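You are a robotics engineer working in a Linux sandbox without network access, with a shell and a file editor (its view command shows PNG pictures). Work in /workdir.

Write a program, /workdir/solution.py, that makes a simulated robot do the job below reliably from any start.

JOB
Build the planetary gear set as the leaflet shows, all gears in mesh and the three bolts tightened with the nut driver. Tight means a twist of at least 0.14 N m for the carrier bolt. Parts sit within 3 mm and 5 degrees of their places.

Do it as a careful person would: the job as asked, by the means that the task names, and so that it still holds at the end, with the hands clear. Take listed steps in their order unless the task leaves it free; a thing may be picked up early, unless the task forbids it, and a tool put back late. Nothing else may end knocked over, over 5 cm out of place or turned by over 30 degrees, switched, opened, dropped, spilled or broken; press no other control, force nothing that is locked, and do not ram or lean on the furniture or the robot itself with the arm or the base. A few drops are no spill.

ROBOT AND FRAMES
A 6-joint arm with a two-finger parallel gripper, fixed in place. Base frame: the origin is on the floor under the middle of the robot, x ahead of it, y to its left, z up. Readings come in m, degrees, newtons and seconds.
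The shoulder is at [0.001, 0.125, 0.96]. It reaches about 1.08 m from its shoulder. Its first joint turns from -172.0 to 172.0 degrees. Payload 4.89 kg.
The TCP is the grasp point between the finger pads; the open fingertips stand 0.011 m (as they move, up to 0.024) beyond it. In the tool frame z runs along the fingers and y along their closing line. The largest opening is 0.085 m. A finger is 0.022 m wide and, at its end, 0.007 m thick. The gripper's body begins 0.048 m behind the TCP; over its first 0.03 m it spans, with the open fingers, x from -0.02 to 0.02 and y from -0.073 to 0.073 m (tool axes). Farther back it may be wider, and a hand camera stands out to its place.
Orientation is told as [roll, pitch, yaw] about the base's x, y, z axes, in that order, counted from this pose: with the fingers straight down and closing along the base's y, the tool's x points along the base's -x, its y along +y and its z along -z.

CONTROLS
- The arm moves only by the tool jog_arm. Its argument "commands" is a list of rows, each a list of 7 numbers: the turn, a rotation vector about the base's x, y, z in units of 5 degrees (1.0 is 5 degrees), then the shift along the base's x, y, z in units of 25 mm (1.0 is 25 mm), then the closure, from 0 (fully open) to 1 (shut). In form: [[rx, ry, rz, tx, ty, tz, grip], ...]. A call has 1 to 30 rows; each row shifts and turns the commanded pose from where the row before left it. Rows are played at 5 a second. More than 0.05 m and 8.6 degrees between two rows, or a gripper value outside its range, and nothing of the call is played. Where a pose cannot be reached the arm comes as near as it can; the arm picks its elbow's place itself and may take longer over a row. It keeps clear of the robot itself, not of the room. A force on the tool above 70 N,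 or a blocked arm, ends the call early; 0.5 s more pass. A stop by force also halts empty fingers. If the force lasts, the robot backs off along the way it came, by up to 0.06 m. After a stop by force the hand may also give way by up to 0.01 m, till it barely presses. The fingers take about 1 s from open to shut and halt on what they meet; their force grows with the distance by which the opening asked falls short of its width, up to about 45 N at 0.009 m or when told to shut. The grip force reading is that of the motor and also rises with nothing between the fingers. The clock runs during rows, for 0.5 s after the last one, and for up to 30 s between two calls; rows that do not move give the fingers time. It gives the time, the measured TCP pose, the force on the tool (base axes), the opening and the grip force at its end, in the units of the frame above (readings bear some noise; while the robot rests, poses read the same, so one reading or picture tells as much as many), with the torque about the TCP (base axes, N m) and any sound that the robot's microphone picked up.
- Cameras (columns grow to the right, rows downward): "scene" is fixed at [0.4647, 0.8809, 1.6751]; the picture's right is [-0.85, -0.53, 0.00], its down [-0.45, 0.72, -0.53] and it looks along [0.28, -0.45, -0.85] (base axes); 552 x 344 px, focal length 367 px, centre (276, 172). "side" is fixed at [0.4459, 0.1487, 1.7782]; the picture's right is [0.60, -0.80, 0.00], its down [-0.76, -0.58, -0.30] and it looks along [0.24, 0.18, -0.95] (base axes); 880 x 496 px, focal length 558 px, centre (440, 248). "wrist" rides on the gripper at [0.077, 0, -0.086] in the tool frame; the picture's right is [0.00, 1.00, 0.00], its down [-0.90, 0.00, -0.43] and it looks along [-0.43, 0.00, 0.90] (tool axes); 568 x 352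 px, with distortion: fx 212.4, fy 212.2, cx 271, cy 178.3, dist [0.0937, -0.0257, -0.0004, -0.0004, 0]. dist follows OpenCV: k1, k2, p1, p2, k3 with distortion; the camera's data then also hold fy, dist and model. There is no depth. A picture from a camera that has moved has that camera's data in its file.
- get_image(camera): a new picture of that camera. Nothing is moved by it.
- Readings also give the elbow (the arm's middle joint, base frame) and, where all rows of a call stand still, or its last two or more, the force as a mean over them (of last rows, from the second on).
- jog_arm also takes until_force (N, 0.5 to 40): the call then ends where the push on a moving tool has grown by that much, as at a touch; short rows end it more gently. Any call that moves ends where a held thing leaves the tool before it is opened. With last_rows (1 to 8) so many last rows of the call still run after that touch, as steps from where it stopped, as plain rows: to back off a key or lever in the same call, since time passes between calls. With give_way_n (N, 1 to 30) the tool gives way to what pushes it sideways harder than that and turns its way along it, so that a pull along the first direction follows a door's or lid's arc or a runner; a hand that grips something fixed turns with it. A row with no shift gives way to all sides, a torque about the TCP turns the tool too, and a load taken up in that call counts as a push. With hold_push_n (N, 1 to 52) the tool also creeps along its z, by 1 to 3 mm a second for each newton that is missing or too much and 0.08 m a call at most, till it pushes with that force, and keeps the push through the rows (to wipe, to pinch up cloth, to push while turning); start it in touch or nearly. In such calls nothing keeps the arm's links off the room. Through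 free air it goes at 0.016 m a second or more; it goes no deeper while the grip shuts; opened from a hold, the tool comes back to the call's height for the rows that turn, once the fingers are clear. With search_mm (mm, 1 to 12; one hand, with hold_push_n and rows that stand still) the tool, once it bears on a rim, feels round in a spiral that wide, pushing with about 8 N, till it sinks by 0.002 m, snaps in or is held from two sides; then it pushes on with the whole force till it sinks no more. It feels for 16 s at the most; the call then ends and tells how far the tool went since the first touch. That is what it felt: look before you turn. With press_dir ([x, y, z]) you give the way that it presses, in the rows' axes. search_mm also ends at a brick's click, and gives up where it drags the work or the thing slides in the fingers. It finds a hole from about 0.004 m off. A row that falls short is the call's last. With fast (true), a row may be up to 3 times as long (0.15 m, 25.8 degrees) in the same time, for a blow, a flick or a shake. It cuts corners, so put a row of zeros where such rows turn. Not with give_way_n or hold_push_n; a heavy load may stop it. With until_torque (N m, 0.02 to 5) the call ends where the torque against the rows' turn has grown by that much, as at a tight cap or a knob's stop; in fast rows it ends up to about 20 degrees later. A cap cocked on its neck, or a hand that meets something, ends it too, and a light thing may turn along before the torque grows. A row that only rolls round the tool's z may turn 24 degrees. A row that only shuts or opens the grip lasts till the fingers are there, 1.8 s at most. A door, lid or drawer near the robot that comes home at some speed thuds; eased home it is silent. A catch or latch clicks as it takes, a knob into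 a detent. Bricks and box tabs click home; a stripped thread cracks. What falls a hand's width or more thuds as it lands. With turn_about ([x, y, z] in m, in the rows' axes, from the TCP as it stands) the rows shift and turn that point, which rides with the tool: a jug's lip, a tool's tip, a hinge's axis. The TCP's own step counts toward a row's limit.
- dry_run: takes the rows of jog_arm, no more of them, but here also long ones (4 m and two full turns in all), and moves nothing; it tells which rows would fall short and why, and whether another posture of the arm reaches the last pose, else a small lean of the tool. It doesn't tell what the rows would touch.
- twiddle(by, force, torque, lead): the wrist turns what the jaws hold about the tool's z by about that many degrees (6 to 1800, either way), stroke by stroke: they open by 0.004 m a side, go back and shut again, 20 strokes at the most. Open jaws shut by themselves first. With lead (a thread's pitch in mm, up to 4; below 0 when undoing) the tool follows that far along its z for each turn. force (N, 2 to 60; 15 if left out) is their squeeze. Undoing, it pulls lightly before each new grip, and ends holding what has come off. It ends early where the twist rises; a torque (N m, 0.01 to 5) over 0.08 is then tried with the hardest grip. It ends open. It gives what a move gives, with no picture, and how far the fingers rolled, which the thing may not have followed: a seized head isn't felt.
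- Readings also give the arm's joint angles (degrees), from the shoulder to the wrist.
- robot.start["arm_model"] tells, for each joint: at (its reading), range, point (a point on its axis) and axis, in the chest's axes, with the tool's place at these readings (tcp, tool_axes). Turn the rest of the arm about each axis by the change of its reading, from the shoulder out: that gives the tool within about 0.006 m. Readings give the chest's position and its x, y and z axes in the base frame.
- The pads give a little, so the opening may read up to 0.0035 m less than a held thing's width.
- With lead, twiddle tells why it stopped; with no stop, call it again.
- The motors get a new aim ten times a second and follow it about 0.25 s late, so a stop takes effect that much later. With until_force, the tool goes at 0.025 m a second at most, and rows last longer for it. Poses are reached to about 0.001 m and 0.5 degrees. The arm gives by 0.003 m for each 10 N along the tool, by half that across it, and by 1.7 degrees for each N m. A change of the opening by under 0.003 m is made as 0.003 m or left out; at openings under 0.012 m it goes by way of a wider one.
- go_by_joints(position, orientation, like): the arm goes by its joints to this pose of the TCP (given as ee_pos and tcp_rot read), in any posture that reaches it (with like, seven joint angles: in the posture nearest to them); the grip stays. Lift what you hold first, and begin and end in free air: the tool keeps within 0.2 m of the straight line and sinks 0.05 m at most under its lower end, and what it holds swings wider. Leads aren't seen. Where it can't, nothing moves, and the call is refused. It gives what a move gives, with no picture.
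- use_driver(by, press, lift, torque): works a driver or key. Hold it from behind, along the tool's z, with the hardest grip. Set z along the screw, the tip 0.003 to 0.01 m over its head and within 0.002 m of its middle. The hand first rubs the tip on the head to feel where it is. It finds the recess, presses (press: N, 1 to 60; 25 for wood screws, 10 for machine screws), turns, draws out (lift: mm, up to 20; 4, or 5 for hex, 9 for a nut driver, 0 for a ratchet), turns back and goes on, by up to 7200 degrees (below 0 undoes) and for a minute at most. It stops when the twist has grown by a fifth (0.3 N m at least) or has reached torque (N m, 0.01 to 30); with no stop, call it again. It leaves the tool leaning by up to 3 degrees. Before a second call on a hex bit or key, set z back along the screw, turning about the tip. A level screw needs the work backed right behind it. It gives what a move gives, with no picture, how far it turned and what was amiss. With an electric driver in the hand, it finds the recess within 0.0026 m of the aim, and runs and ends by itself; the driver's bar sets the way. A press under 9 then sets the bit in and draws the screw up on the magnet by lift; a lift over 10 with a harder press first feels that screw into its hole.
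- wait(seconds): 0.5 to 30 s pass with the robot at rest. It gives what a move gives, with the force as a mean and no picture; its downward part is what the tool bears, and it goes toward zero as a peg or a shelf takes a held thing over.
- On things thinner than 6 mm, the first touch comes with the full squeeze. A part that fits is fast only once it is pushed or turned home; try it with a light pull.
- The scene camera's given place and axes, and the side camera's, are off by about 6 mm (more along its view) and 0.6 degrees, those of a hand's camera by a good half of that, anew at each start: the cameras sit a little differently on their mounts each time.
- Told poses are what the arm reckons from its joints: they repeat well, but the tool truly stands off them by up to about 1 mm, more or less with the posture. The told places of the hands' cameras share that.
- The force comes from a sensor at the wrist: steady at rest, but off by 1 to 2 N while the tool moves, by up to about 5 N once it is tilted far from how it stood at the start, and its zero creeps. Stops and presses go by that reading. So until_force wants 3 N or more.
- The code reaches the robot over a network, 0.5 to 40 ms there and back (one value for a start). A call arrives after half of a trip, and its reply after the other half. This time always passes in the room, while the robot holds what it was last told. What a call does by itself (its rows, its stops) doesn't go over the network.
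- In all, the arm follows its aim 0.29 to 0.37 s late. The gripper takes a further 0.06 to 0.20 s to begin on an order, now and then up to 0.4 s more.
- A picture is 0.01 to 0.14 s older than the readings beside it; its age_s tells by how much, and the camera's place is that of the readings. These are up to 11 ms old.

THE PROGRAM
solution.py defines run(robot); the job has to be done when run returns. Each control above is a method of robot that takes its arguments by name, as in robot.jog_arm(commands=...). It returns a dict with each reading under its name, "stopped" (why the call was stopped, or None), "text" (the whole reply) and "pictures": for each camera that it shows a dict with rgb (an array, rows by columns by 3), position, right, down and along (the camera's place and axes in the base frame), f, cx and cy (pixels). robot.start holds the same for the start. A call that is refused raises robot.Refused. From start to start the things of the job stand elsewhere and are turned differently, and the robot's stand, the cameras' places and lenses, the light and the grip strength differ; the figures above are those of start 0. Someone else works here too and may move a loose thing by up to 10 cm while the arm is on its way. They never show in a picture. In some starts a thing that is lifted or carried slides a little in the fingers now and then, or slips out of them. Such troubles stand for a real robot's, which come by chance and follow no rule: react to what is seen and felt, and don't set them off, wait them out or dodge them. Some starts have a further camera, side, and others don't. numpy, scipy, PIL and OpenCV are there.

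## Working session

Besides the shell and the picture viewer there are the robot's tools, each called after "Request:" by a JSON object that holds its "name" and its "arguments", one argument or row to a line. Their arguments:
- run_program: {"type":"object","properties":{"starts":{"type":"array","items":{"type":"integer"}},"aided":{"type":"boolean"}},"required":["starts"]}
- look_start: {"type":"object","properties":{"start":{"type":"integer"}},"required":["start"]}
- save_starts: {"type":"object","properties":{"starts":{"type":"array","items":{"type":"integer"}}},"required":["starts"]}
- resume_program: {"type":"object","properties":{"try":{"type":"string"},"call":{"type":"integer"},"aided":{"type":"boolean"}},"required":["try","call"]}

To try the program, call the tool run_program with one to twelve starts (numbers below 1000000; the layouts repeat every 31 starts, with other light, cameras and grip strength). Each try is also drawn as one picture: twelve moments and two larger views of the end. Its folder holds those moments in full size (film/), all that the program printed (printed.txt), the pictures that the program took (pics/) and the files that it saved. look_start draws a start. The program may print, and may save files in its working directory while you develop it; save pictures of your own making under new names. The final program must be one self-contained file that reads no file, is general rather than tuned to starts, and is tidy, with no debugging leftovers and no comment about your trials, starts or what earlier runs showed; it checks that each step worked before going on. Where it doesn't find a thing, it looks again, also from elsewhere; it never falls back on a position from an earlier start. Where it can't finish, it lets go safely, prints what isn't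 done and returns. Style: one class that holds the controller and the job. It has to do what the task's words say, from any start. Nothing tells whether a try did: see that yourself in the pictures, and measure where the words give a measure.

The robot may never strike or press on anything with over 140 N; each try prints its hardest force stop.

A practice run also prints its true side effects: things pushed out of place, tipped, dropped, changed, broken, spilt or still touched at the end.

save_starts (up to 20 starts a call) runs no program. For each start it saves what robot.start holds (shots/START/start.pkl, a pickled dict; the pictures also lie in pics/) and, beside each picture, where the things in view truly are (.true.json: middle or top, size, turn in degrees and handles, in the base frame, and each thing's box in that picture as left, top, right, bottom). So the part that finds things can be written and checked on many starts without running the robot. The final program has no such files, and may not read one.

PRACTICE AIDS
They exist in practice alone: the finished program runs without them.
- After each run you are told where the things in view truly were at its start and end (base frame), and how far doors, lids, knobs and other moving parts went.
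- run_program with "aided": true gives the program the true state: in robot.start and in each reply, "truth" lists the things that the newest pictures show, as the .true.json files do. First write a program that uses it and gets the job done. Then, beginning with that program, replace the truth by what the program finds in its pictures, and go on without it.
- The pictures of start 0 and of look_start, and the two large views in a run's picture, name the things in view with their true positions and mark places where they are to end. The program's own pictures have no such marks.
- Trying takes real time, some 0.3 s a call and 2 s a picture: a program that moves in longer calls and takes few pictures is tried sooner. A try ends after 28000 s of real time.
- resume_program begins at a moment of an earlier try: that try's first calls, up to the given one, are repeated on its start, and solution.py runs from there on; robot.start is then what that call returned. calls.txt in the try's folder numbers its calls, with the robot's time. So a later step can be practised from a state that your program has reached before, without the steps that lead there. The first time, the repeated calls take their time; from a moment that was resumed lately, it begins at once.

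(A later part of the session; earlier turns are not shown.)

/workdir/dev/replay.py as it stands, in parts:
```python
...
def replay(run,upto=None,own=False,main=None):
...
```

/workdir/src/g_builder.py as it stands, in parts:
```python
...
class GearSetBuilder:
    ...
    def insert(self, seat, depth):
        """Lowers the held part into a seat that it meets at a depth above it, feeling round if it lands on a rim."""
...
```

```bash
cd /workdir; sed -n 1,330p src/g_builder.py
```

```text
# ---------------------------------------------------------------- the controller and the job

ROOM = chart_of((-1200, -1200), (1260, 1200), 10)
FINAL_TWIST = 0.24
DRIVER_PUSH, GIVE_PER_NEWTON = 12.0, 0.45


class GearSetBuilder:
    """Drives the robot through the leaflet's steps.  A step that goes wrong raises RuntimeError and is tried anew."""

    def __init__(self, robot):
        self.robot = robot
        self.read(robot.start)
        self.aim = self.hand.copy()
        self.closure = 0.0
        self.mount = np.zeros(6)
        self.bench = NOMINAL_BENCH_HEIGHT
        self.chart = ROOM
        self.bench_seen = np.zeros(ROOM.size, bool)
        self.surroundings = np.full(self.chart.size, self.bench, np.float32)
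        self.inland = None
        self.things = []
        self.fitted = []
        self.held = None
        self.empty_spots = []
        self.seat_in_doubt = False
        self.surveys = 0

    # ------------------------------------------------------------ moving

    def read(self, reply):
        self.reply = reply
        self.hand = unwound(np.concatenate([1000 * np.asarray(reply["ee_pos"]), reply["tcp_rot"][::-1]]))
        self.opening = 1000 * reply["opening"]

    def play(self, path, **options):
        """Plays a row for each hand pose of a path; tells whether the hand got to its end."""
        rows = []
        for hand in path:
            turn = Rotation.from_matrix(turned(*hand[3:]) @ turned(*self.aim[3:]).T).as_rotvec(degrees=True)
            rows.append([*map(float, turn / 5), *map(float, (hand[:3] - self.aim[:3]) / 25), self.closure])
            self.aim = hand.copy()
        for first in range(0, len(rows), 30):
            self.read(self.robot.jog_arm(commands=rows[first:first + 30], **options))
            if self.held and self.opening < self.held.width - 3.6:
                self.aim, lost, self.held = self.hand.copy(), self.held, None
                raise RuntimeError(f"the {lost.kind.name} slipped out of the fingers")
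            if self.reply["stopped"] or "out of reach" in self.reply["text"]:
                self.aim = self.hand.copy()
                return False
        return True

    def line(self, start, goal, step=30.0):
        count = int(max(np.linalg.norm(goal[:3] - start[:3]) / step, np.linalg.norm(goal[3:] - start[3:]) / 7.5)) + 1
        return list(np.linspace(start, goal, count + 1)[1:])

    def follow(self, path):
        """Follows a path through free air, and takes out the drift between the aim and the hand."""
        if not self.play([*path, path[-1]]):
            raise RuntimeError("the arm was stopped on its way")
        drift = np.concatenate([self.hand[:3] - self.aim[:3], wrap(self.hand[3:] - self.aim[3:])])
        self.aim += 0.6 * drift * (np.abs(drift) > 0.4)

    def move(self, goal, step=30.0):
        self.follow(self.line(self.aim, goal, step))

    def rise(self, height):
        self.move(shifted(self.aim, height * UP), 15)

    def lower(self, height, force=5.0):
        """Lowers the hand to a height or to a touch, and tells how far above that height it ends."""
        goal = np.array([*self.aim[:2], height, *self.aim[3:]])
        if not self.play(self.line(self.aim, goal, 3), until_force=force):
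            self.aim = np.array([*goal[:2], self.hand[2], *goal[3:]])
        return self.hand[2] - height

    def load(self):
        """The points of what the hand holds, in the tool frame."""
        return bodies(self.held.kind.shape, self.held.grip) if self.held else []

    def relief(self, without=None):
        return relief_of(self.chart, self.surroundings, [thing for thing in self.things if thing is not without])

    def travel(self, goal):
        """Takes the hand over everything on the bench to a pose in free air."""
        relief, load, start = self.relief(), self.load(), self.aim
        opening = min(self.opening, FULL_OPENING)
        lowest = np.vstack([*gripper(round(opening)).fingers, *load])

        def height_needed(hand):
            over_parts = self.bench + SUN.height - to_world(hand_frame(hand), lowest)[:, 2].min()
            away = min(level_gap(hand, start), level_gap(hand, goal)) > 70
            return hand[2] + 8 + max(lift_needed(relief, hand, opening, 3, load), over_parts if away else -np.inf)

        path = path_between(start, unwound(goal), height_needed)
        if path is None:
            raise RuntimeError("there is no way for the arm to a pose")
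        end = np.array([*goal[:3], *path[-1][3:]])
        self.follow(self.line(start, path[0], 20) + list(path) + self.line(path[-1], end, 20))

    def open_to(self, opening):
        self.closure = float(np.clip(1 - opening / FULL_OPENING, 0, 1))
        self.play([self.aim])

    def let_go(self, play=6.0):
        width, self.held = self.held.width, None
        self.open_to(width + play)

    # ------------------------------------------------------------ looking

    def look(self):
        """A view of the wrist camera, in which the gripper hides what lies behind it."""
        picture = self.robot.get_image(camera="wrist")["pictures"]["wrist"]
        tool, parts = hand_frame(self.hand), gripper(round(self.opening))
        view = hidden(make_view(picture, self.mount), [to_world(tool, points) for points in parts.fingers + parts.linkage])
        return changed(view, tool=tool)

    def past_load(self, view):
        """A view in which the held part hides what lies behind it."""
        return hidden(view, [to_world(view.tool, points) for points in self.load()])

    def look_from(self, hand):
        """A view from a pose, or from as much higher as keeps the hand clear."""
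        lift = lift_needed(self.relief(), hand, self.opening, 2, self.load())
        self.travel(shifted(hand, max(lift + 5, 0) * UP))
        return self.look()

    def beside(self, hand):
        """A second pose from which to see what lies under a hand pose."""
        relief = self.relief()
        ahead, left = heading(hand[3]), heading(hand[3] + 90)
        poses = [shifted(hand, shift + 10 * UP) for shift in (60 * ahead, 50 * left, -50 * left, -45 * ahead)]
        poses = [pose for pose in poses if reachable(pose) and reachable(shifted(pose, 40 * UP))] or [shifted(hand, 25 * UP)]
        return min(poses, key=lambda pose: max(lift_needed(relief, pose, self.opening, 2, self.load()), 15))

    def viewpoints(self):
        """Hand poses, high over the bench as far as it has been seen, that show all of it."""
        bench = ROOM.points[self.bench_seen]
        if len(bench) == 0:
            raise RuntimeError("the bench is not in sight")
        from_walls = depth_within(ROOM, area_of(ROOM, np.vstack([bench, SHOULDER])))
        from_bench = depth_within(ROOM, ~area_of(ROOM, bench))
        poses = []
        for radius, step, pitch in ((500, 20, 10), (650, -16, 10), (790, 13, 0)):
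            for yaw in np.arange(-150, 150, abs(step))[::np.sign(step)] + (self.surveys * 0.4 * step) % abs(step):
                point = SHOULDER * [1, 1, 0] + radius * heading(yaw) + (self.bench + 230) * UP
                if look_up(ROOM, from_walls, point) > 70 and look_up(ROOM, from_bench, point) < 40:
                    poses.append(np.array([*point, yaw, pitch, 0.0]))
        return poses

    def survey(self):
        """Looks over the whole bench and notes where everything is."""
        if not self.held:
            self.open_to(FULL_OPENING)
        scene, views, visited = make_view(self.robot.start["pictures"]["scene"], np.zeros(6)), [], []
        for _ in range(4):
            self.bench_seen |= bare_bench([scene] + views, ROOM, self.bench)
            for pose in self.viewpoints():
                if not any(np.allclose(pose, other) for other in visited):
                    self.travel(pose)
                    views.append(self.past_load(self.look()))
                    visited.append(pose)
        self.surveys += 1
        self.take_stock(views)
        return views

    def take_stock(self, views):
        """Finds the things in the views, and takes all else that isn't bench for an obstacle."""
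        bench = ROOM.points[self.bench_seen]
        chart = chart_of(bench.min(axis=0) - 80, bench.max(axis=0) + 80, 2.0)
        bare = bare_bench(views, chart, self.bench)
        self.things = find_things(views, chart, self.bench, bare, self.things, self.fitted, [self.held] if self.held else [])
        top = area_of(chart, chart.points[bare])
        floor = area_of(chart, np.vstack([chart.points[bare], SHOULDER])) & ~top
        for thing in self.things:
            bare |= depth_within(chart, ~footprint(chart, thing)) < (70 if thing.kind is DRIVER else 14)
        depth = depth_within(chart, ~bare & ~floor)
        bulky = depth_within(chart, depth < 14) < 16
        self.surroundings = (self.bench + bulky * np.interp(depth, [0, 20, 150], [8, 88, 270])).astype(np.float32)
        self.chart, self.inland = chart, depth_within(chart, top)

    def the(self, kind):
        for thing in self.things:
            if thing.kind is kind:
                return thing
        raise RuntimeError(f"the {kind.name} is not in sight")

    def calibrate(self, far_views):
        """Finds the camera's true mount and the bench's height by looking at the carrier from all sides."""
        carrier = self.the(CARRIER)
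        outward = bearing(carrier.pose.origin - SHOULDER)
        views = [self.look_from(np.array([*(carrier.pose.origin + height * UP + pitch * heading(outward + turn)),
                                          outward + turn, pitch, 0.0]))
                 for turn, pitch, height in ((0, 0, 130), (-120, 20, 90), (-60, 0, 70), (0, -15, 90), (60, 0, 70), (120, 20, 90))]
        views += best_views(far_views, carrier.pose.origin, 2)

        def sightings(spin):
            guesses = [nudged(carrier.pose, np.array([0, 0, lift, 0, 0, spin + turn]))
                       for lift in (-8, -4, 0, 4, 8) for turn in (-4, 0, 4)]
            return [recognise([view], CARRIER, CARRIER.shape, guesses, 16) for view in views]

        found = max(sightings(0), sightings(60), key=lambda found: sum(thing.score for thing in found))
        views, poses = [view for view, thing in zip(views, found) if thing.score > 0.45], [
            refine([view], CARRIER.shape, thing.pose, (5, 5, 5, 2, 2, 2)) for view, thing in zip(views, found) if thing.score > 0.45]
        if len(views) < 6:
            raise RuntimeError("the carrier is not where it was seen")
        marks = np.vstack([PINS + PIN_TOP * UP, POSTS + POST_TOP * UP, circle(CARRIER.radius, CARRIER_FLOOR, 4)])
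        mount, pose = fit_mount(views, poses, marks)
        if score_of([mounted(view, mount) for view in views], CARRIER.shape, pose) < 0.5:
            raise RuntimeError("the views of the carrier don't agree")
        self.mount, self.bench = mount, pose.origin[2]
        self.take_stock([mounted(view, mount) for view in far_views])

    @staticmethod
    def near(thing):
        """Guesses of a thing's pose, turned a little either way."""
        turns = (0, 3, -3) if thing.kind.period else (0,)
        return [nudged(thing.pose, np.array([0, 0, 0, 0, 0, turn])) for turn in turns]

    def floor_under(self, thing):
        others = [other for other in self.things if other is not thing]
        return floor_at(middle_of(thing), self.bench, others) if thing.kind.radius < 30 else self.bench

    def measure(self, thing, views):
        """Finds a thing anew in close views; a small one may turn out to be of the other small kind."""
        spot = middle_of(thing)
        spot[2] = self.floor_under(thing)
        small = thing.kind.colour == "brass"
        if small and thing.shape is not BOLT_HEAD:
            rivals = [recognise(views, kind, kind.shape, resting_poses(kind, spot) + [thing.pose] * (kind is thing.kind), 16)
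                      for kind in (NEEDLE, BOLT)]
        else:
            rivals = [recognise(views, thing.kind, thing.shape, self.near(thing), 8)]
        found = max(rivals, key=lambda rival: rival.score)
        if found.score < (0.3 if small or thing.kind is RING or lean_of(thing.pose) > 45 else 0.4):
            self.empty_spots.append(spot)
            raise RuntimeError(f"the {thing.kind.name} is not where it was seen")
        found = settled(views, found, spot[2])
        if found.kind.teeth and lean_of(found.pose) < 45:
            found.pose = compose(found.pose, frame(ORIGIN, turned(tooth_phase(views, found.pose, found.kind.teeth)[0])))
        vars(thing).update(vars(found), checked=True)

    # ------------------------------------------------------------ taking and setting down

    def plan_grasp(self, thing):
        floor = min(self.floor_under(thing), self.bench + CARRIER_FLOOR)
        return best_grasp(thing, floor + 0.01, self.relief(without=thing))

    def approach(self, thing):
        """Brings the open hand over a thing and measures it from there; gives the way to take it, if there is one."""
        grasp = self.plan_grasp(thing)
        for _ in range(3 if grasp else 0):
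            self.open_to(max(grasp.opening, 50))
            hover = shifted(grasp.hand, 45 * UP)
            poses = [self.beside(hover)]
            if grasp.purpose == RAISE:
                sides = [shifted(hover, side * heading(hover[3] + 90)) for side in (85, -85)]
                poses = [pose for pose in sides if reachable(shifted(pose, 40 * UP))] or poses
            self.measure(thing, [self.look_from(pose) for pose in (*poses, hover)])
            grasp = self.plan_grasp(thing)
            if not grasp or np.abs(grasp.hand[3:] - hover[3:]).max() < 32 and level_gap(grasp.hand, hover) < 40:
                break
        return grasp

    def pick(self, thing, grasp):
        self.open_to(grasp.opening)
        self.move(np.array([*grasp.hand[:2], self.aim[2], *grasp.hand[3:]]))
        if self.lower(grasp.hand[2]) > 2:
            self.rise(40)
            raise RuntimeError(f"the fingers met something beside the {thing.kind.name}")
        self.open_to(0)
        if abs(self.opening + 1 - grasp.width) > (5 if grasp.purpose == MOVE else 3.5):
            self.open_to(grasp.opening)
            self.rise(40)
            raise RuntimeError(f"the fingers missed the {thing.kind.name}")
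        self.things = [other for other in self.things if other is not thing]
        tool = hand_frame(self.hand)
        grip = relative(tool, grasp.pose)
        grip.origin[1] -= relative(tool, frame(grasp.point)).origin[1]
        pitch = grasp.hand[4]
        if grasp.purpose != MOVE:
            pitch = hand_holding(grip, frame(self.aim[:3]))[4]
        elif lean_of(thing.pose) > 135:
            pitch -= 60 * np.sign(pitch - 1)
        self.held = Record(kind=thing.kind, grip=grip, width=self.opening, purpose=grasp.purpose, release_pitch=pitch)
        self.rise(15)

    def free_spots(self, room):
        """Places of the bench that have some room round them and lie well within reach, the nearest first."""
        relief = self.relief()
        space = np.minimum(depth_within(self.chart, relief.layers[0] < self.bench + 1), self.inland - 30)[::10, ::10]
        points = self.chart.points[::10, ::10] + self.bench * UP
        reach = level_gap(points, SHOULDER)
        usable = (space > room) & (reach > 480) & (reach < 830)
        costs = level_gap(points, self.aim) - 5 * np.minimum(space, room + 45)
        return points[usable][np.argsort(costs[usable])]

    def landing(self, hand):
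        """A hand pose, moved up or down until the held part or a finger rests on the bench."""
        points = to_world(hand_frame(hand), np.vstack([*gripper(round(self.held.width)).fingers, *self.load()]))
        return shifted(hand, (self.bench - points[:, 2].min()) * UP)

    def set_down(self):
        """Sets the held part on a free place from which it can be taken well."""
        kind, grip, pitch, relief = self.held.kind, self.held.grip, self.held.release_pitch, self.relief()
        for spot in self.free_spots(kind.radius + 15)[:120:3]:
            outward = bearing(spot - SHOULDER)
            for yaw in sorted(outward + np.arange(0, 360, 30), key=lambda yaw: abs(wrap(yaw - self.aim[3]))):
                hand = np.array([0, 0, 0, yaw, pitch, 0.0])
                hand = self.landing(unwound(shifted(hand, spot - to_world(compose(hand_frame(hand), grip), kind.middle * UP))))
                thing = Record(kind=kind, shape=kind.shape, pose=compose(hand_frame(hand), grip), score=1, checked=True)
                if margin_at(relief, shifted(hand, UP), self.held.width + 12) < 8:
                    continue
                if 75 < lean_of(thing.pose) < 105:
                    ways = [way for way in side_grasps(thing, self.bench + 0.01) if way.purpose == RAISE]
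                    if margin_at(relief, ways[0].hand, 30) < 14:
                        continue
                self.travel(shifted(hand, 12 * UP))
                self.lower(hand[2] - 2, 4)
                self.let_go(12)
                self.things.append(thing)
                self.rise(35)
                return thing
        raise RuntimeError(f"there is no free place for the {kind.name}")

    def stand_in_rack(self):
        """Stands the held bolt in a free hole of the block's rack."""
        block, depth = self.the(BLOCK), 8
        taken = [middle_of(thing) for thing in self.things if thing is not block]
```

```bash
cd /workdir; sed -n 331,660p src/g_builder.py; cat dev/wrap.py
```

```text
        hole = max(RACK_HOLES, key=lambda hole: min(level_gap(taken, to_world(block.pose, hole)).min(), 40))
        goal = self.way_to_seat(block, frame(hole + (RACK_TOP - depth) * UP), np.arange(0, 360, 10))
        self.views_over(shifted(hand_holding(self.held.grip, compose(block.pose, goal)), 30 * UP), block)
        self.insert(compose(block.pose, goal), depth)
        self.let_go(8)
        pose = compose(block.pose, frame(hole + (RACK_TOP - SHANK_LENGTH) * UP, goal.axes))
        self.things.append(Record(kind=BOLT, shape=BOLT_HEAD, pose=pose, score=1, checked=True))
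        self.rise(35)
        return self.things[-1]

    def stand_driver(self):
        """Puts the held driver into its stand, turned as it was if it came from there."""
        stand = self.the(STAND)
        goal = self.way_to_seat(stand, frame(ORIGIN), [-spin_of(stand.pose)] if self.held.purpose == FIT else np.arange(0, 360, 10))
        self.views_over(shifted(hand_holding(self.held.grip, compose(stand.pose, goal)), 55 * UP), stand)
        pose = compose(stand.pose, goal)
        self.insert(pose, 22)
        self.let_go(12)
        self.things.append(Record(kind=DRIVER, shape=DRIVER.shape, pose=pose, score=1, checked=True))
        self.rise(60)
        self.measure(self.things[-1], [self.look()])
        return self.things[-1]

    def put_down(self):
        """Frees the hand of what it holds, and gives that thing."""
        if self.held.kind is DRIVER and self.held.purpose != MOVE:
            return self.stand_driver()
        if self.held.kind is BOLT and self.held.purpose != MOVE:
            return self.stand_in_rack()
        return self.set_down()

    def take(self, kind):
        """Takes a loose part of a kind, first moving it or standing it up if it can't be used as it is."""
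        waiting = self.candidates(kind)
        for _ in range(12):
            if not waiting:
                break
            thing = waiting.pop(0)
            grasp = self.approach(thing)
            if grasp and thing.kind is kind:
                self.pick(thing, grasp)
                if grasp.purpose == FIT:
                    return
                waiting.insert(0, self.put_down())
        raise RuntimeError(f"there is no {kind.name} in sight that the fingers can take")

    def candidates(self, kind):
        """The loose things that may be of a kind, the likeliest first."""
        def doubt(thing):
            misleading = any(level_gap(spot, middle_of(thing)) < 10 for spot in self.empty_spots)
            return misleading, thing.score < 0.35, thing.kind is not kind, level_gap(thing.pose.origin, SHOULDER)

        alike = [thing for thing in self.things
                 if thing.kind is kind or thing.kind.colour == kind.colour == "brass" and not thing.checked]
        return sorted(alike, key=doubt)

    # ------------------------------------------------------------ fitting

    def way_to_seat(self, base, seat, spins):
        """A seat in a thing, turned by that one of the spins which leaves the hand the most room."""
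        relief, opening, options = self.relief(without=base), self.held.width + 6, []
        for spin in spins:
            goal = compose(seat, frame(ORIGIN, turned(spin)))
            hand = hand_holding(self.held.grip, compose(base.pose, goal))
            margin = margin_at(relief, hand, opening)
            if margin:
                cost = crowding(base, hand, opening) + 1 / margin + 0.001 * abs(wrap(hand[3] - bearing(hand[:3] - SHOULDER)))
                options.append((cost, spin, goal))
        if not options:
            raise RuntimeError(f"the hand has no room to seat the {self.held.kind.name}")
        return min(options)[-1]

    def check_grip(self, views):
        """Measures the held part's pose in the fingers."""
        kind, grip = self.held.kind, self.held.grip
        local = suited([changed(view, eye=relative(view.tool, frame(view.eye)).origin, axes=view.axes @ view.tool.axes)
                        for view in views], kind)
        pivot = (fingertip(self.held.width) - 5) * UP
        if kind is RING:
            guesses = [nudged(grip, np.array([0, 0, 0, sag, 0, turn]), pivot)
                       for sag in np.arange(-4, 4.1, 0.5) for turn in np.arange(-3, 3.1, 0.75)]
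            grip = refine(local, kind.shape, search(local, kind.shape, guesses, 0), (0.3, 0.3, 0.2, 1, 0.5, 1), pivot)
        elif kind is not BOLT and self.held.purpose == FIT:
            slides = [frame(grip.origin + slide * UP, grip.axes) for slide in np.arange(-2, 15, 0.5)]
            slid = search(local, kind.shape, slides, 0 if kind is DRIVER else 1)
            if kind is DRIVER or slid.origin[2] - grip.origin[2] > 2.9:
                grip = slid
            if kind is not DRIVER:
                grip = refine(local, kind.shape, search(local, kind.shape, [grip], 3, 0.5), (2, 2, 0, 0, 0, 2 * (kind is PLATE)))
        self.held.grip = grip

    def views_over(self, hand, thing):
        """Two views from over a hand pose, in which a thing and the held part are measured."""
        views = [self.look_from(self.beside(hand)), self.look_from(hand)]
        self.check_grip(views)
        views = [self.past_load(view) for view in views]
        self.measure(thing, views)
        return views

    def planet_phase(self, views):
        """The mean angle by which the fitted planets' teeth stand off the carrier's axes."""
        carrier = self.the(CARRIER)
        phases = [tooth_phase(views, compose(carrier.pose, frame(pin + GEAR_SEAT * UP)), PLANET.teeth) for pin in PINS]
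        teeth = PLANET.teeth.count
        return bearing(sum(clarity * heading(teeth * phase) for phase, clarity in phases)) / teeth

    def bring(self, pose):
        """Moves the held part to a pose, as exactly as the arm's steps allow."""
        goal = hand_holding(self.held.grip, pose)
        goal[3] = self.aim[3] + wrap(goal[3] - self.aim[3])
        for _ in range(3):
            self.move(goal)
            if level_gap(pose.origin, compose(hand_frame(self.hand), self.held.grip).origin) < 0.65:
                break

    def insert(self, seat, depth):
        """Lowers the held part into a seat that it meets at a depth above it, feeling round if it lands on a rim."""
        kind = self.held.kind
        height = hand_holding(self.held.grip, seat)[2]
        enough = 2 if kind in (PLATE, BOLT) else max(depth - 8, depth / 2)
        tries = [(shift, 0) for shift in np.vstack([ORIGIN, circle(1.0, count=4), circle(1.8, count=6)])]
        if abs(self.held.grip.axes[2, 2]) < 0.95:
            tries = [(shift, 0) for shift in corners((0,), (0, 1.3, -1.3), (0, 1.7, -1.7, 3.4, -3.4, 5.1, -5.1))[:, ::-1]]
        elif kind in (SUN, RING):
            tries[5:5] = [(ORIGIN, share * 360 / kind.teeth.count) for share in (0.2, -0.2, 0.4, -0.4)]
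        for shift, turn in tries:
            self.bring(frame(seat.origin + (depth + 3) * UP + turned(self.aim[3]) @ shift, turned(turn) @ seat.axes))
            left = self.lower(height - 1.5, 8) - 1.5
            if 2 < left < depth - 5:
                left = self.lower(height - 1.5, 15) - 1.5
            if left < enough:
                return
            self.move(np.array([*self.aim[:2], height + depth + 3, *self.aim[3:]]))
        raise RuntimeError(f"the {kind.name} doesn't go into its seat")

    def bring_to_seat(self, kind, seat, depth):
        """Takes a part and lets it go in a seat, which is given in the carrier's frame."""
        self.take(kind)
        if kind is RING:
            self.check_grip([self.look()])
        carrier = self.the(CARRIER)
        period = kind.period or (360 / kind.teeth.count if kind.teeth else 5)
        goal = self.way_to_seat(carrier, frame(seat.origin + kind.drop * UP, seat.axes), np.arange(0, 360, period))
        hover = hand_holding(self.held.grip, compose(carrier.pose, goal))
        self.seat_in_doubt = True
        views = self.views_over(shifted(hover, max(depth + 12, 35) * UP), carrier)
        if kind in (SUN, RING):
            ratio = PLANET.teeth.count / kind.teeth.count * (1 if kind is RING else -1)
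            goal = self.way_to_seat(carrier, goal, ratio * self.planet_phase(views) + period * np.arange(-1, 2))
        self.insert(compose(carrier.pose, goal), depth - kind.drop)
        if kind is BOLT:
            self.start_thread()
        else:
            self.let_go(4 if kind is RING else 6)
        self.rise(45)

    def start_thread(self):
        """Gives the held bolt its first turn with the fingers, which end open."""
        self.held = None
        self.read(self.robot.twiddle(by=360, lead=THREAD_PITCH))
        self.aim, self.closure = self.hand.copy(), 1 - self.opening / FULL_OPENING

    def sits(self, kind, seat, view):
        """Whether a view shows a part of a kind in a seat."""
        carrier = self.the(CARRIER)
        shape = assembly_shape(self.fitted) + placed(kind.shape, seat, 0)
        carrier.pose = refine([view], shape, carrier.pose, (2, 2, 0, 0, 0, 2))
        shape = [changed(piece, weight=0) for piece in carrier.shape] + placed(kind.shape, seat)
        pose = refine(suited([view], kind), shape, carrier.pose, (2, 2, 0, 0, 0, 0))
        teeth_show = not kind.teeth or tooth_phase([view], compose(pose, seat), kind.teeth)[1] > 0.07
        outline_shows = score_of(suited([view], kind), shape, pose) > (0.28 if kind is BOLT else 0.39)
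        return teeth_show and outline_shows and level_gap(pose.origin, carrier.pose.origin) < 2.2

    def seen_in_seat(self, kind, seat):
        """Whether a part is seen in its seat from where the hand is, or else from another side."""
        others = [unwound(shifted(self.aim + turn * YAW, 10 * UP)) for turn in (90, -90)]
        views = itertools.chain([self.look()], map(self.look_from, filter(reachable, others)))
        return any(self.sits(kind, seat, view) for view in views)

    def fit(self, kind, seat, depth):
        """Fits a part into a seat, unless an earlier try has left one there."""
        if self.seat_in_doubt:
            over = to_world(self.the(CARRIER).pose, seat.origin + (kind.height + 50) * UP)
            self.travel(np.array([*over, bearing(over - SHOULDER), 0.0, 0.0]))
        if not (self.seat_in_doubt and self.seen_in_seat(kind, seat)):
            self.bring_to_seat(kind, seat, depth)
            if not self.seen_in_seat(kind, seat):
                raise RuntimeError(f"the {kind.name} doesn't sit in its seat")
        self.seat_in_doubt, carrier = False, self.the(CARRIER)
        self.fitted.append(Record(kind=kind, seat=seat, carrier_spin=spin_of(carrier.pose)))
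        carrier.shape = assembly_shape(self.fitted)

    # ------------------------------------------------------------ tightening

    def tighten(self, post):
        """Runs a started bolt down with the nut driver, stroke by stroke, and draws it tight."""
        if not self.held:
            self.take(DRIVER)
        carrier, seat = self.the(CARRIER), frame(post + SOCKET_SEAT * UP)
        goal = compose(carrier.pose, self.way_to_seat(carrier, seat, np.arange(0, 360, 30)))
        self.views_over(shifted(hand_holding(self.held.grip, goal), 45 * UP), carrier)
        shifts = itertools.cycle(np.vstack([circle(1.3, count=6), ORIGIN, circle(2.6, count=8), ORIGIN]))
        shift, lowest = ORIGIN, np.inf
        for _ in range(26):
            reach = self.held.grip.origin[2]
            if reach > fingertip(self.held.width) + DRIVER.grip[2] + 8:
                raise RuntimeError("the nut driver has slid in the fingers")
            home = to_world(carrier.pose, seat.origin) + shift + reach * UP
            if self.stroke(home):
                self.rise(25)
                bolt = next(part for part in self.fitted if part.kind is BOLT and level_gap(part.seat.origin, post) < 1)
                bolt.seat = frame(post + TIGHT_TIP * UP)
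                carrier.shape = assembly_shape(self.fitted)
                return
            level = self.hand[2] - home[2]
            if level > SOCKET_DEPTH - 3:
                shift, lowest = shift if level < lowest - 0.3 else next(shifts), min(lowest, level)
            self.check_grip([self.look()])
        raise RuntimeError("a bolt doesn't come tight")

    def stroke(self, home):
        """Lifts the driver, winds the wrist back and turns the bolt; tells whether that has made it tight.

        home is the place of the hand when the socket sits on the tight bolt.
        """
        height = min(self.hand[2] + SOCKET_DEPTH + 3, home[2] + SOCKET_DEPTH + THREAD_LENGTH + 3)
        self.move(np.array([*home[:2], height, self.aim[3], 0, 0]))
        wound = arm_at(self.aim).swing + 162
        self.follow([self.aim + turn * YAW for turn in np.linspace(0, wound - self.aim[3], 17)[1:]])
        rest = self.reply["moment"][2]
        if self.play([self.aim - turn * YAW for turn in range(10, 301, 10)], hold_push_n=DRIVER_PUSH, until_torque=0.1):
            self.aim[2] = self.hand[2] - GIVE_PER_NEWTON * DRIVER_PUSH
            return False
        self.lower(self.hand[2] - SOCKET_DEPTH, 6)
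        for _ in range(int(min(170 - arm_at(self.aim).twist, 36) / 3)):
            self.play([self.aim - 3 * YAW] * 3)
            if self.reply["moment"][2] - rest > FINAL_TWIST:
                self.move(self.aim + 3 * YAW)
                return True
        return False

    def put_driver_back(self):
        if not self.held and lean_of(self.the(DRIVER).pose) > 45:
            self.take(DRIVER)
        if self.held:
            self.stand_driver()

    # ------------------------------------------------------------ the job

    def steps(self):
        """The leaflet's steps, each with what it achieves."""
        def fitting(kind, places, height, depth, spin=0.0):
            for place in places:
                seat = frame(place + height * UP, turned(spin))
                yield f"fit a {kind.name}", functools.partial(self.fit, kind, seat, depth)

        yield "find the parts", lambda: self.calibrate(self.survey())
        yield from fitting(WASHER, [ORIGIN], CARRIER_FLOOR, 15)
        yield from fitting(WASHER, PINS, CARRIER_FLOOR, 25)
        yield from fitting(NEEDLE, PINS, GEAR_SEAT, 23)
        yield from fitting(PLANET, PINS, GEAR_SEAT, 23)
        yield from fitting(SUN, [ORIGIN], GEAR_SEAT, 18)
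        yield from fitting(RING, [ORIGIN], CARRIER_FLOOR, 20, 3.75)
        yield from fitting(PLATE, [ORIGIN], POST_TOP, 37)
        yield from fitting(BOLT, POSTS, TIGHT_TIP + THREAD_LENGTH, 10)
        for post in POSTS:
            yield "tighten a bolt", functools.partial(self.tighten, post)
        yield "put the nut driver back", self.put_driver_back
        yield from fitting(THRUST, [ORIGIN], POST_TOP + PLATE.height, 17)

    def back_off(self):
        """Takes the hand straight up, as far as it goes, to where it is clear of all parts."""
        self.aim = self.hand.copy()
        self.play(self.line(self.aim, shifted(self.aim, max(self.bench + 170 - self.aim[2], 0) * UP), 15))

    def recover(self):
        """Draws the hand back, puts down what it still holds and looks over the bench anew."""
        self.back_off()
        if self.held:
            with contextlib.suppress(RuntimeError):
                self.put_down()
            self.back_off()
        self.survey()
        if self.held:
            self.put_down()

    def attempt(self, step):
        """Does a step, trying anew after a trouble; gives the last trouble if it can't be done."""
        trouble = None
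        for _ in range(6):
            try:
                if trouble:
                    self.recover()
                step()
                return None
            except (RuntimeError, ValueError, self.robot.Refused) as error:
                trouble = error
        return trouble

    def withdraw(self):
        """Lets go safely of whatever is held and takes the hand clear."""
        if self.held and self.attempt(lambda: self.held and self.put_down()) and self.held:
            self.lower(self.landing(self.aim)[2] - 2, 4)
            self.let_go(12)
        self.back_off()

    def build(self):
        steps = list(self.steps())
        while steps:
            trouble = self.attempt(steps[0][1])
            if trouble:
                print(f"Stopped because {trouble}. Not done: {'; '.join(name for name, _ in steps)}.")
                break
            steps.pop(0)
        else:
            print("The gear set is built and its bolts are tight.")
        self.withdraw()


def run(robot):
    GearSetBuilder(robot).build()

# ================= development wrapper (not part of the final file)
import pickle, time, traceback, os
np.set_printoptions(precision=2,suppress=True,linewidth=200)
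LOG=open('log.txt','w')
def log(*a): print(*a,file=LOG,flush=True)
MAXT=7
TN={'blue nut driver':'nut driver','tool block':"driver's stand",'planet carrier':'carrier','bronze thrust washer':'bronze washer','carrier bolt':'bolt'}
def ov(view,shape,pose,n=240,label='',half=None,dots=True):
    e=outline(shape,pose,view); uv=e.pixels
    if len(uv)==0: uv=project(view,pose.origin[None])
    c=(uv.min(0)+uv.max(0))/2; half=half or max((uv.max(0)-uv.min(0)).max()*0.75,22)
    k=n/2/half; M=np.array([[1/k,0,c[0]-half],[0,1/k,c[1]-half]])
    a=cv2.warpAffine(view.image[:,:,::-1].copy(),M,(n,n),flags=cv2.INTER_CUBIC|cv2.WARP_INVERSE_MAP)
    a=(255*(np.clip(a,0,255)/255.)**0.7).astype(np.uint8)
    if dots:
        for q,ok in list(zip((uv-c+half)*k,sample(view.clear,uv)))[::2]:
            if ok>.5: cv2.circle(a,tuple(np.round(q).astype(int)),1,(255,0,255),-1)
    cv2.putText(a,label,(3,12),0,.4,(0,255,255),1)
    return a
def strip(r): return {**r,'pictures':{c:{a:b for a,b in p.items() if a!='rgb'} for c,p in r.get('pictures',{}).items()}}
KNOWN={'time','chest axes','chest position','grasp_force','contact_force',"joints allow a turn about the tool's z of",'tcp_rot','pictures','moment','elbow','mean force','opening','truth','text','joint angles','ee_pos','fingers rolled','strokes'}
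class Proxy:
    def __init__(s,robot): s._r=robot; s.start=robot.start; s.Refused=robot.Refused; s.n=0; s.truth=robot.start.get('truth'); s.pics=[]; s.calls=[('start',{},strip(robot.start))]
    def __getattr__(s,name):
        f=getattr(s._r,name)
        def g(**k):
            r=f(**k); s.n+=1; s.calls.append((name,k,strip(r)))
            if name=='get_image':
                s.truth=r.get('truth'); return r
            odd={a:b for a,b in r.items() if a not in KNOWN and not a.startswith('stopped')}
            if odd: log('ODD #%d'%s.n,odd)
            s.state={a:r[a] for a in ('ee_pos','tcp_rot','opening') if a in r}
            o={a:b for a,b in k.items() if a!='commands'}
            extra=r['text'].split('chest axes')[-1].split('\n',1)[-1][:400].replace('\n',' | ') if name not in('jog_arm','wait') else ''
            log('   #%d %s %s %s t=%.0f'%(s.n,name[:3],len(k.get('commands',[])),o or '',r['time']),np.array(r['ee_pos'])*1000,np.array(r['tcp_rot'][::-1]),'F',r['contact_force'],'M',r['moment'],'op %.1f'%(r['opening']*1000),r['grasp_force'],(r['stopped'] or '').replace('the force on the tool changed by as much as was asked','FORCE').split('; the commanded')[0][:160],r.get('sound') or '','REACH' if 'out of reach' in r['text'] else '',extra)
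            return r
        return g
class Dev(GearSetBuilder):
    def __init__(s,robot):
        s.done=0; s.ims=[]; s.troubles=0; s.t0=time.time(); super().__init__(Proxy(robot)); s.robot.state=robot.start
    def true(s,kind,pose):
        T=[t for t in s.robot.truth or [] if TN.get(t['name'],t['name'])==kind.name]
        if not T: return ''
        m=to_world(pose,kind.height/2*UP); t=min(T,key=lambda t:np.linalg.norm(np.array(t['centre'])*1000-m))
        per=kind.period or (360/kind.teeth.count if kind.teeth else 0)
        return 'TRUE d=%s tilt %s %s'%(m-np.array(t['centre'])*1000,t['tilt'],'dyaw %.1f'%wrap(spin_of(pose)-t['yaw'],per) if per else '')
    def take_stock(s,views):
        super().take_stock(views)
        log('STOCK #%d'%s.robot.n,len(views),'views;','; '.join('%s %.2f %s L%.0f'%(t.kind.name,t.score,middle_of(t).round().astype(int),lean_of(t.pose)) for t in s.things))
        h=s.relief().layers[0]; cv2.imwrite('relief%d.png'%s.robot.n,cv2.applyColorMap(np.clip(np.sqrt(np.maximum(h-s.bench,0))*18,0,255).astype(np.uint8),cv2.COLORMAP_INFERNO).T.swapaxes(0,2).transpose(1,0,2)[::-1,::-1])
    def calibrate(s,v):
        super().calibrate(v); log('CALIBRATED',s.mount,s.bench)
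    def measure(s,thing,views):
        old=middle_of(thing)
        try: super().measure(thing,views)
        finally:
            for v in views[-(3 if len(views)>2 else 1):]: s.ims.append(ov(v,thing.shape,thing.pose,label='#%d %s %.2f'%(s.robot.n,thing.kind.name[:8],thing.score)))
        log('MEASURE #%d'%s.robot.n,thing.kind.name,'%.2f'%thing.score,middle_of(thing),'moved',middle_of(thing)-old,'lean %.1f spin %.1f'%(lean_of(thing.pose),spin_of(thing.pose)),s.true(thing.kind,thing.pose))
    def pick(s,thing,g):
        log('PICK #%d'%s.robot.n,thing.kind.name,g.purpose,'cost %.1f'%g.cost,g.hand,g.opening); super().pick(thing,g)
    def check_grip(s,views):
        old=s.held.grip
        try: super().check_grip(views)
        finally:
            if s.held:
                new=s.held.grip; k=s.held.kind; w=compose(views[-1].tool,new)
                log('GRIP #%d'%s.robot.n,k.name,new.origin,'change',new.origin-old.origin,Rotation.from_matrix(new.axes@old.axes.T).as_rotvec(degrees=True),'score %.2f'%score_of(suited(views[-1:],k),k.shape,w),s.true(k,w))
                s.ims.append(ov(views[-1],k.shape,w,label='#%d held'%s.robot.n))
    def insert(s,seat,depth):
        n=s.robot.n; k=s.held.kind.name
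        try: super().insert(seat,depth)
        finally: log('INSERT #%d'%s.robot.n,k,'lowerings',sum('until_force' in c[1] for c in s.robot.calls[-(s.robot.n-n):]),'left %.1f'%(s.hand[2]-hand_holding(s.held.grip,seat)[2]) if s.held else '')
    def planet_phase(s,views):
        r=super().planet_phase(views); c=s.the(CARRIER)
        log('PHASE %.1f'%r,np.array([tooth_phase(views,compose(c.pose,frame(pin+GEAR_SEAT*UP)),PLANET.teeth) for pin in PINS]).ravel()); return r
    def look(s):
        s.view=super().look(); return s.view
    def sits(s,kind,seat,view):
        r=super().sits(kind,seat,view); c=s.the(CARRIER); w=compose(c.pose,seat)
        shape=[changed(piece, weight=0) for piece in c.shape] + placed(kind.shape, seat); pose=refine(suited([view], kind), shape, c.pose, (2, 2, 0, 0, 0, 0))
        log('SITS #%d'%s.robot.n,kind.name,r,'%.2f gap %.1f'%(score_of(suited([view],kind),shape,pose),level_gap(pose.origin,c.pose.origin)),'clarity %.3f'%tooth_phase([view],w,kind.teeth)[1] if kind.teeth else ''); return r
    def attempt(s,step):
        def wrapped(f):
            def g():
                try: return f()
                except Exception as e:
                    log('TROUBLE #%d'%s.robot.n,repr(e),'in',[x.name for x in traceback.extract_tb(e.__traceback__)][1:])
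                    if not isinstance(e,RuntimeError): log(traceback.format_exc())
                    s.robot.get_image(camera='scene'); s.look(); s.troubles+=1
                    log('TRUTH',[(t['name'][-9:],[round(1000*x) for x in t['centre']],t['tilt']) for t in s.robot.truth or []])
                    if s.troubles>MAXT: raise SystemError('too many troubles')
                    raise
            return g
        s.recover=wrapped(lambda: GearSetBuilder.recover(s))
        r=super().attempt(wrapped(step))
        if not r: s.done+=1; s.checkpoint()
        return r
    def steps(s): return list(super().steps())[s.done:]
    def stroke(s,home):
        r=super().stroke(home); log('STROKE #%d'%s.robot.n,r,'level %.1f'%(s.hand[2]-home[2]),home,'real %.0fs'%(time.time()-s.t0)); return r
    def seen_in_seat(s,kind,seat):
        try: return super().seen_in_seat(kind,seat)
        finally:
            w=compose(s.the(CARRIER).pose,seat)
            s.ims.append(ov(s.view,kind.shape,w,label='#%d seated?'%s.robot.n,half=max(45,kind.radius*2.2)))
            log('CONFIRM #%d'%s.robot.n,kind.name,len(s.fitted),s.true(kind,w),'real %.0fs'%(time.time()-s.t0))
    def checkpoint(s):
        st={k:v for k,v in vars(s).items() if k not in('robot','ims','view','reply','t0','recover','troubles')}
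        st['things']=[(t.kind.name,{a:b for a,b in vars(t).items() if a not in('kind','shape')}) for t in s.things]
        st['fitted']=[(p.kind.name,p.seat,p.carrier_spin) for p in s.fitted]
        st['chart']=(s.chart.low,s.chart.low+np.array(s.chart.size[::-1])*s.chart.cell-0.01,s.chart.cell)
        st['held']=s.held and (s.held.kind.name,{a:b for a,b in vars(s.held).items() if a!='kind'})
        st['heads']=[t.shape is BOLT_HEAD for t in s.things]; log('CK',s.robot.n)
        pickle.dump(st,open('ck%d.pkl'%s.robot.n,'wb'))
    def restore(s,path):
        st=pickle.load(open(path,'rb')); K={k.name:k for k in (BLOCK,CARRIER,RING,PLATE,DRIVER,STAND,SUN,PLANET,THRUST,WASHER,NEEDLE,BOLT)}; vars(s).update(st)
        s.robot.n=int(path.split('ck')[-1][:-4]); s.read(s.robot.start); s.aim=s.hand.copy(); s.aim[4:]=0; s.chart=chart_of(*st['chart'])
        s.fitted=[Record(kind=K[n],seat=p,carrier_spin=c) for n,p,c in st['fitted']]
        s.things=[Record(kind=K[n],shape=assembly_shape(s.fitted) if n=='carrier' else K[n].shape,**d) for n,d in st['things']]
        if s.held: s.held=Record(kind=K[s.held[0]],**s.held[1]); s.aim=st['aim']
        for t,h in zip(s.things,st.get('heads',[])):
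            if h: t.shape=BOLT_HEAD
    def finish_log(s):
        ims=s.ims
        for i in range(0,len(ims),28):
            part=ims[i:i+28]
            while len(part)%7: part.append(part[0]*0)
            cv2.imwrite('sheet%d.png'%(i//28),np.vstack([np.hstack(part[j:j+7]) for j in range(0,len(part),7)]))
        pickle.dump(s.robot.calls,open('calls.pkl','wb')); pickle.dump(s.mount,open('mount.pkl','wb'))
def run(robot):
    d=Dev(robot)
    try: main(d)
    except Exception:
        log(traceback.format_exc()); print(traceback.format_exc()[-300:])
    finally:
        log('END real %.0fs cpu %.0fs'%(time.time()-d.t0,time.process_time())); d.finish_log()
def main(d): d.build()
```

```bash
cd /workdir; for s in 6 10; do echo "== $s"; ls runs/025_start$s | head -30; cat runs/025_start$s/printed.txt | tail -20; tail -5 runs/025_start$s/log.txt | cut -c1-300; tail -3 runs/025_start$s/calls.txt | cut -c1-200; done; cat dev/seg.sh dev/lg.sh dev/res.sh; cat dev/pre.py; cat dev/replay.py
```

```text
== 6
calls.txt
film
film.png
log.txt
pics
printed.txt
relief31.png
solution.py
   #34 jog 21  t=85 [ 553.7 -599.6  825.6] [-169.4   20.1    0.3] F [0.8, -0.6, 0.3] M [0.08, 0.14, 0.03] op 85.1 0.0    
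   #36 jog 13  t=89 [ 572.9 -596.   805.7] [-109.3    0.     0.2] F [-0.6, -0.2, 0.0] M [0.01, -0.08, 0.02] op 85.1 0.1    
   #38 jog 13  t=92 [ 563.6 -584.3  825.8] [-49.2 -15.1   0.1] F [-0.2, 0.2, 0.8] M [0.04, -0.02, 0.02] op 85.1 0.0    
   #40 jog 13  t=96 [ 573.3 -596.4  805.1] [10.6 -0.3  0.1] F [-0.3, -0.3, 0.3] M [0.04, -0.06, 0.02] op 85.1 0.0    
   #42 jog 13  t=99 [ 579.6 -576.9  825.1] [70.7 19.9  0.1] F [-0.7, 0.4, -0.4] M [-0.06, -0.07, 0.06] op 85.1 0.0    
41 95.6 s get_image
42 99.0 s jog_arm
43 99.1 s get_image
== 10
calls.txt
film
film.png
log.txt
pics
printed.txt
relief35.png
solution.py
   #38 jog 21  t=90 [826.7 295.1 827.3] [-97.9  20.    0.1] F [0.1, -0.5, 0.6] M [0.04, 0.0, 0.04] op 85.3 0.1    
   #40 jog 13  t=94 [830.6 315.1 807.5] [-37.7   0.1  -0.2] F [-0.4, 0.1, 0.6] M [0.0, -0.06, 0.02] op 85.3 0.0    
   #42 jog 13  t=97 [816.7 309.3 827.6] [ 22.4 -15.2  -0.1] F [0.8, 0.0, -0.1] M [0.01, 0.1, 0.01] op 85.3 0.1    
   #44 jog 13  t=101 [830.6 315.1 806.6] [82.2  0.   0.1] F [0.1, 0.3, 0.9] M [-0.03, -0.01, 0.01] op 85.3 0.1    
   #46 jog 13  t=104 [814.5 327.3 827.5] [142.3  19.8   0.3] F [1.1, 0.4, 0.4] M [-0.03, 0.16, -0.06] op 85.3 0.0    
45 100.8 s get_image
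46 104.2 s jog_arm
47 104.2 s get_image
#!/bin/bash
# seg.sh RUNDIRSUFFIX FROM TO : log lines between two call numbers, short
awk -v a=$2 -v b=$3 'match($0,/#[0-9]+/){n=substr($0,RSTART+1,RLENGTH-1)+0} n>=a&&n<=b' /workdir/runs/$1/log.txt | grep -v '^TRUTH\|^STOCK\|^CK' | sed -e 's/  */ /g' -e "s/{'until_force': /{/" -e 's/stopped in row/stop/' -e 's/t=[0-9]* //' -e 's/ jog / /' | cut -c1-${4:-170}
#!/bin/bash
# lg.sh RUN : key lines
grep -v '^   #' /workdir/runs/$1/log.txt | grep -v '^STOCK' | cut -c1-200
#!/bin/bash
# res.sh RUN CALL [extra body file]: dev build which resumes from a checkpoint
cd /workdir; R=runs/$1; { echo; echo "def main(d):"; echo "    d.restore('/workdir/$R/ck$2.pkl')"; if [ -n "$3" ]; then sed 's/^/    /' $3; else echo "    d.build()"; fi; } > /tmp/extra.py; ./mk.sh dev /tmp/extra.py; echo $R
import sys; sys.path.insert(0,'/workdir/dev')
from replay import *
G=code(); globals().update(G); exec(open('/workdir/dev/va.py').read())
"""replay(run, upto=None, own=False) -> (G, d): plays recorded replies into the current code."""
import sys,os,glob,pickle,traceback,numpy as np
from PIL import Image
class End(BaseException): pass
import functools
@functools.lru_cache(None)
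def calls_of(run):
    run=sorted(glob.glob('/workdir/runs/'+run+'*'),key=len)[0]
    calls=pickle.load(open(run+'/calls.pkl','rb'))
    files=sorted(glob.glob(run+'/pics/*_wrist.png'),key=lambda f:int(os.path.basename(f).split('_')[0]))
    i=0
    for name,k,r in calls:
        if r['pictures']:
            if 'wrist' in r['pictures']: stem=files[i][:-len('wrist.png')]; i+=1
            for c,p in r['pictures'].items(): p['file']=stem+c+'.png'
    return run,calls
def with_rgb(r):
    for p in r['pictures'].values(): p['rgb']=np.array(Image.open(p['file']).convert('RGB'))
    return r
class Fake:
    class Refused(Exception): pass
    def __init__(s,calls,upto): s.calls=calls; s.i=0; s.start=with_rgb(calls[0][2]); s.upto=upto or len(calls)-1
    def __getattr__(s,name):
        def g(**k):
            s.i+=1
            if s.i>s.upto: print('END at',s.i,name); raise End()
            n,k0,r=s.calls[s.i]
            if n!=name: print('DIVERGED at',s.i,name,n); raise End()
            return with_rgb(r)
        return g
def code(run=None):
    src=open(run+'/solution.py').read() if run else '\n'.join(open(f).read() for f in sorted(glob.glob('/workdir/src/*.py')))+open('/workdir/dev/wrap.py').read()
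    os.makedirs('/tmp/rp',exist_ok=True); os.chdir('/tmp/rp'); open('sol.py','w').write(src)
    G={'__name__':'sol'}; exec(compile(src,'/tmp/rp/sol.py','exec'),G); return G
def replay(run,upto=None,own=False,main=None):
    run,calls=calls_of(run); G=code(run if own else None)
    d=G['Dev'](Fake(calls,upto)); G['frames']=[]
    try: (main or G['main'])(d)
    except BaseException as e:
        if not isinstance(e,End): traceback.print_exc(limit=-3)
        tb=e.__traceback__; G['frames']={}
        while tb: G['frames'][tb.tb_frame.f_code.co_name]=tb.tb_frame.f_locals; tb=tb.tb_next
    return G,d
```

```bash
cd /workdir; free -m; cat /sys/fs/cgroup/memory.max /sys/fs/cgroup/memory.peak /sys/fs/cgroup/memory.events 2>/dev/null; dmesg 2>/dev/null | tail -5; grep -a STOCK runs/025_start6/log.txt | cut -c1-100;  grep -a STOCK runs/025_start10/log.txt | cut -c1-100; df -h /workdir | tail -1; grep -ah '^END' runs/025_start*/log.txt; ls -la runs/025_start6 runs/025_start10 | head -40
```

```text
               total        used        free      shared  buff/cache   available
Mem:            3984         343        3115          13         753        3641
Swap:              0           0           0
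STOCK #31 15 views; wooden block 0.70 [ 651 -330  751] L0; carrier plate 0.81 [ 883 -447  747] L0; c
STOCK #35 16 views; wooden block 0.82 [623 587 752] L0; carrier 0.80 [831 315 755] L0; ring gear 0.7
/dev/vda        252G  4.8G   77G   6% /
END real 4684s cpu 216s
END real 1444s cpu 221s
END real 2851s cpu 215s
END real 2250s cpu 107s
END real 1894s cpu 204s
END real 2755s cpu 192s
END real 1555s cpu 245s
END real 2633s cpu 152s
END real 893s cpu 85s
END real 2377s cpu 105s
runs/025_start10:
total 1808
drwxr-xr-x  4 agent agent    4096 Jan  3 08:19 .
drwxr-xr-x 57 agent agent    4096 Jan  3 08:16 ..
-rw-r--r--  1 agent agent     880 Jan  1  1970 calls.txt
drwxr-xr-x  2 agent agent    4096 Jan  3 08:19 film
-rw-r--r--  1 agent agent 1621643 Jan  1  1970 film.png
-rw-r--r--  1 agent agent    3694 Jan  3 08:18 log.txt
drwxr-xr-x  2 agent agent    4096 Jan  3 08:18 pics
-rw-r--r--  1 agent agent       0 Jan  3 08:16 printed.txt
-rw-r--r--  1 agent agent  114024 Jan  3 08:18 relief35.png
-rw-r--r--  1 agent agent   88639 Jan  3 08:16 solution.py

runs/025_start6:
total 1812
drwxr-xr-x  4 agent agent    4096 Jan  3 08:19 .
drwxr-xr-x 57 agent agent    4096 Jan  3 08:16 ..
-rw-r--r--  1 agent agent     802 Jan  1  1970 calls.txt
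drwxr-xr-x  2 agent agent    4096 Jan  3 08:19 film
-rw-r--r--  1 agent agent 1560459 Jan  1  1970 film.png
-rw-r--r--  1 agent agent    3506 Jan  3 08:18 log.txt
drwxr-xr-x  2 agent agent    4096 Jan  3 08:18 pics
-rw-r--r--  1 agent agent       0 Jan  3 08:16 printed.txt
-rw-r--r--  1 agent agent  179743 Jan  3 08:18 relief31.png
-rw-r--r--  1 agent agent   88639 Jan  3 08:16 solution.py
```

```bash
cd /workdir; cat > /tmp/m.py <<'E'
import sys; sys.path.insert(0,'/workdir/dev')
from replay import *
import resource,time
t=time.time()
G,d=replay('025_start9',60)
print(resource.getrusage(resource.RUSAGE_SELF).ru_maxrss/1000,'MB',time.time()-t)
E
python3 /tmp/m.py; grep -a 'STOCK\|CALIB' /tmp/rp/log.txt | cut -c1-80
```

```text
END at 61 jog_arm
466.564 MB 46.302642583847046
STOCK #34 16 views; wooden block 0.73 [653 574 755] L0; carrier plate 0.82 [853 
STOCK #46 16 views; wooden block 0.82 [655 576 754] L0; carrier plate 0.85 [858 
CALIBRATED [ 3.72  1.88  2.27  0.02  0.43 -0.29] 739.0518365851012
```

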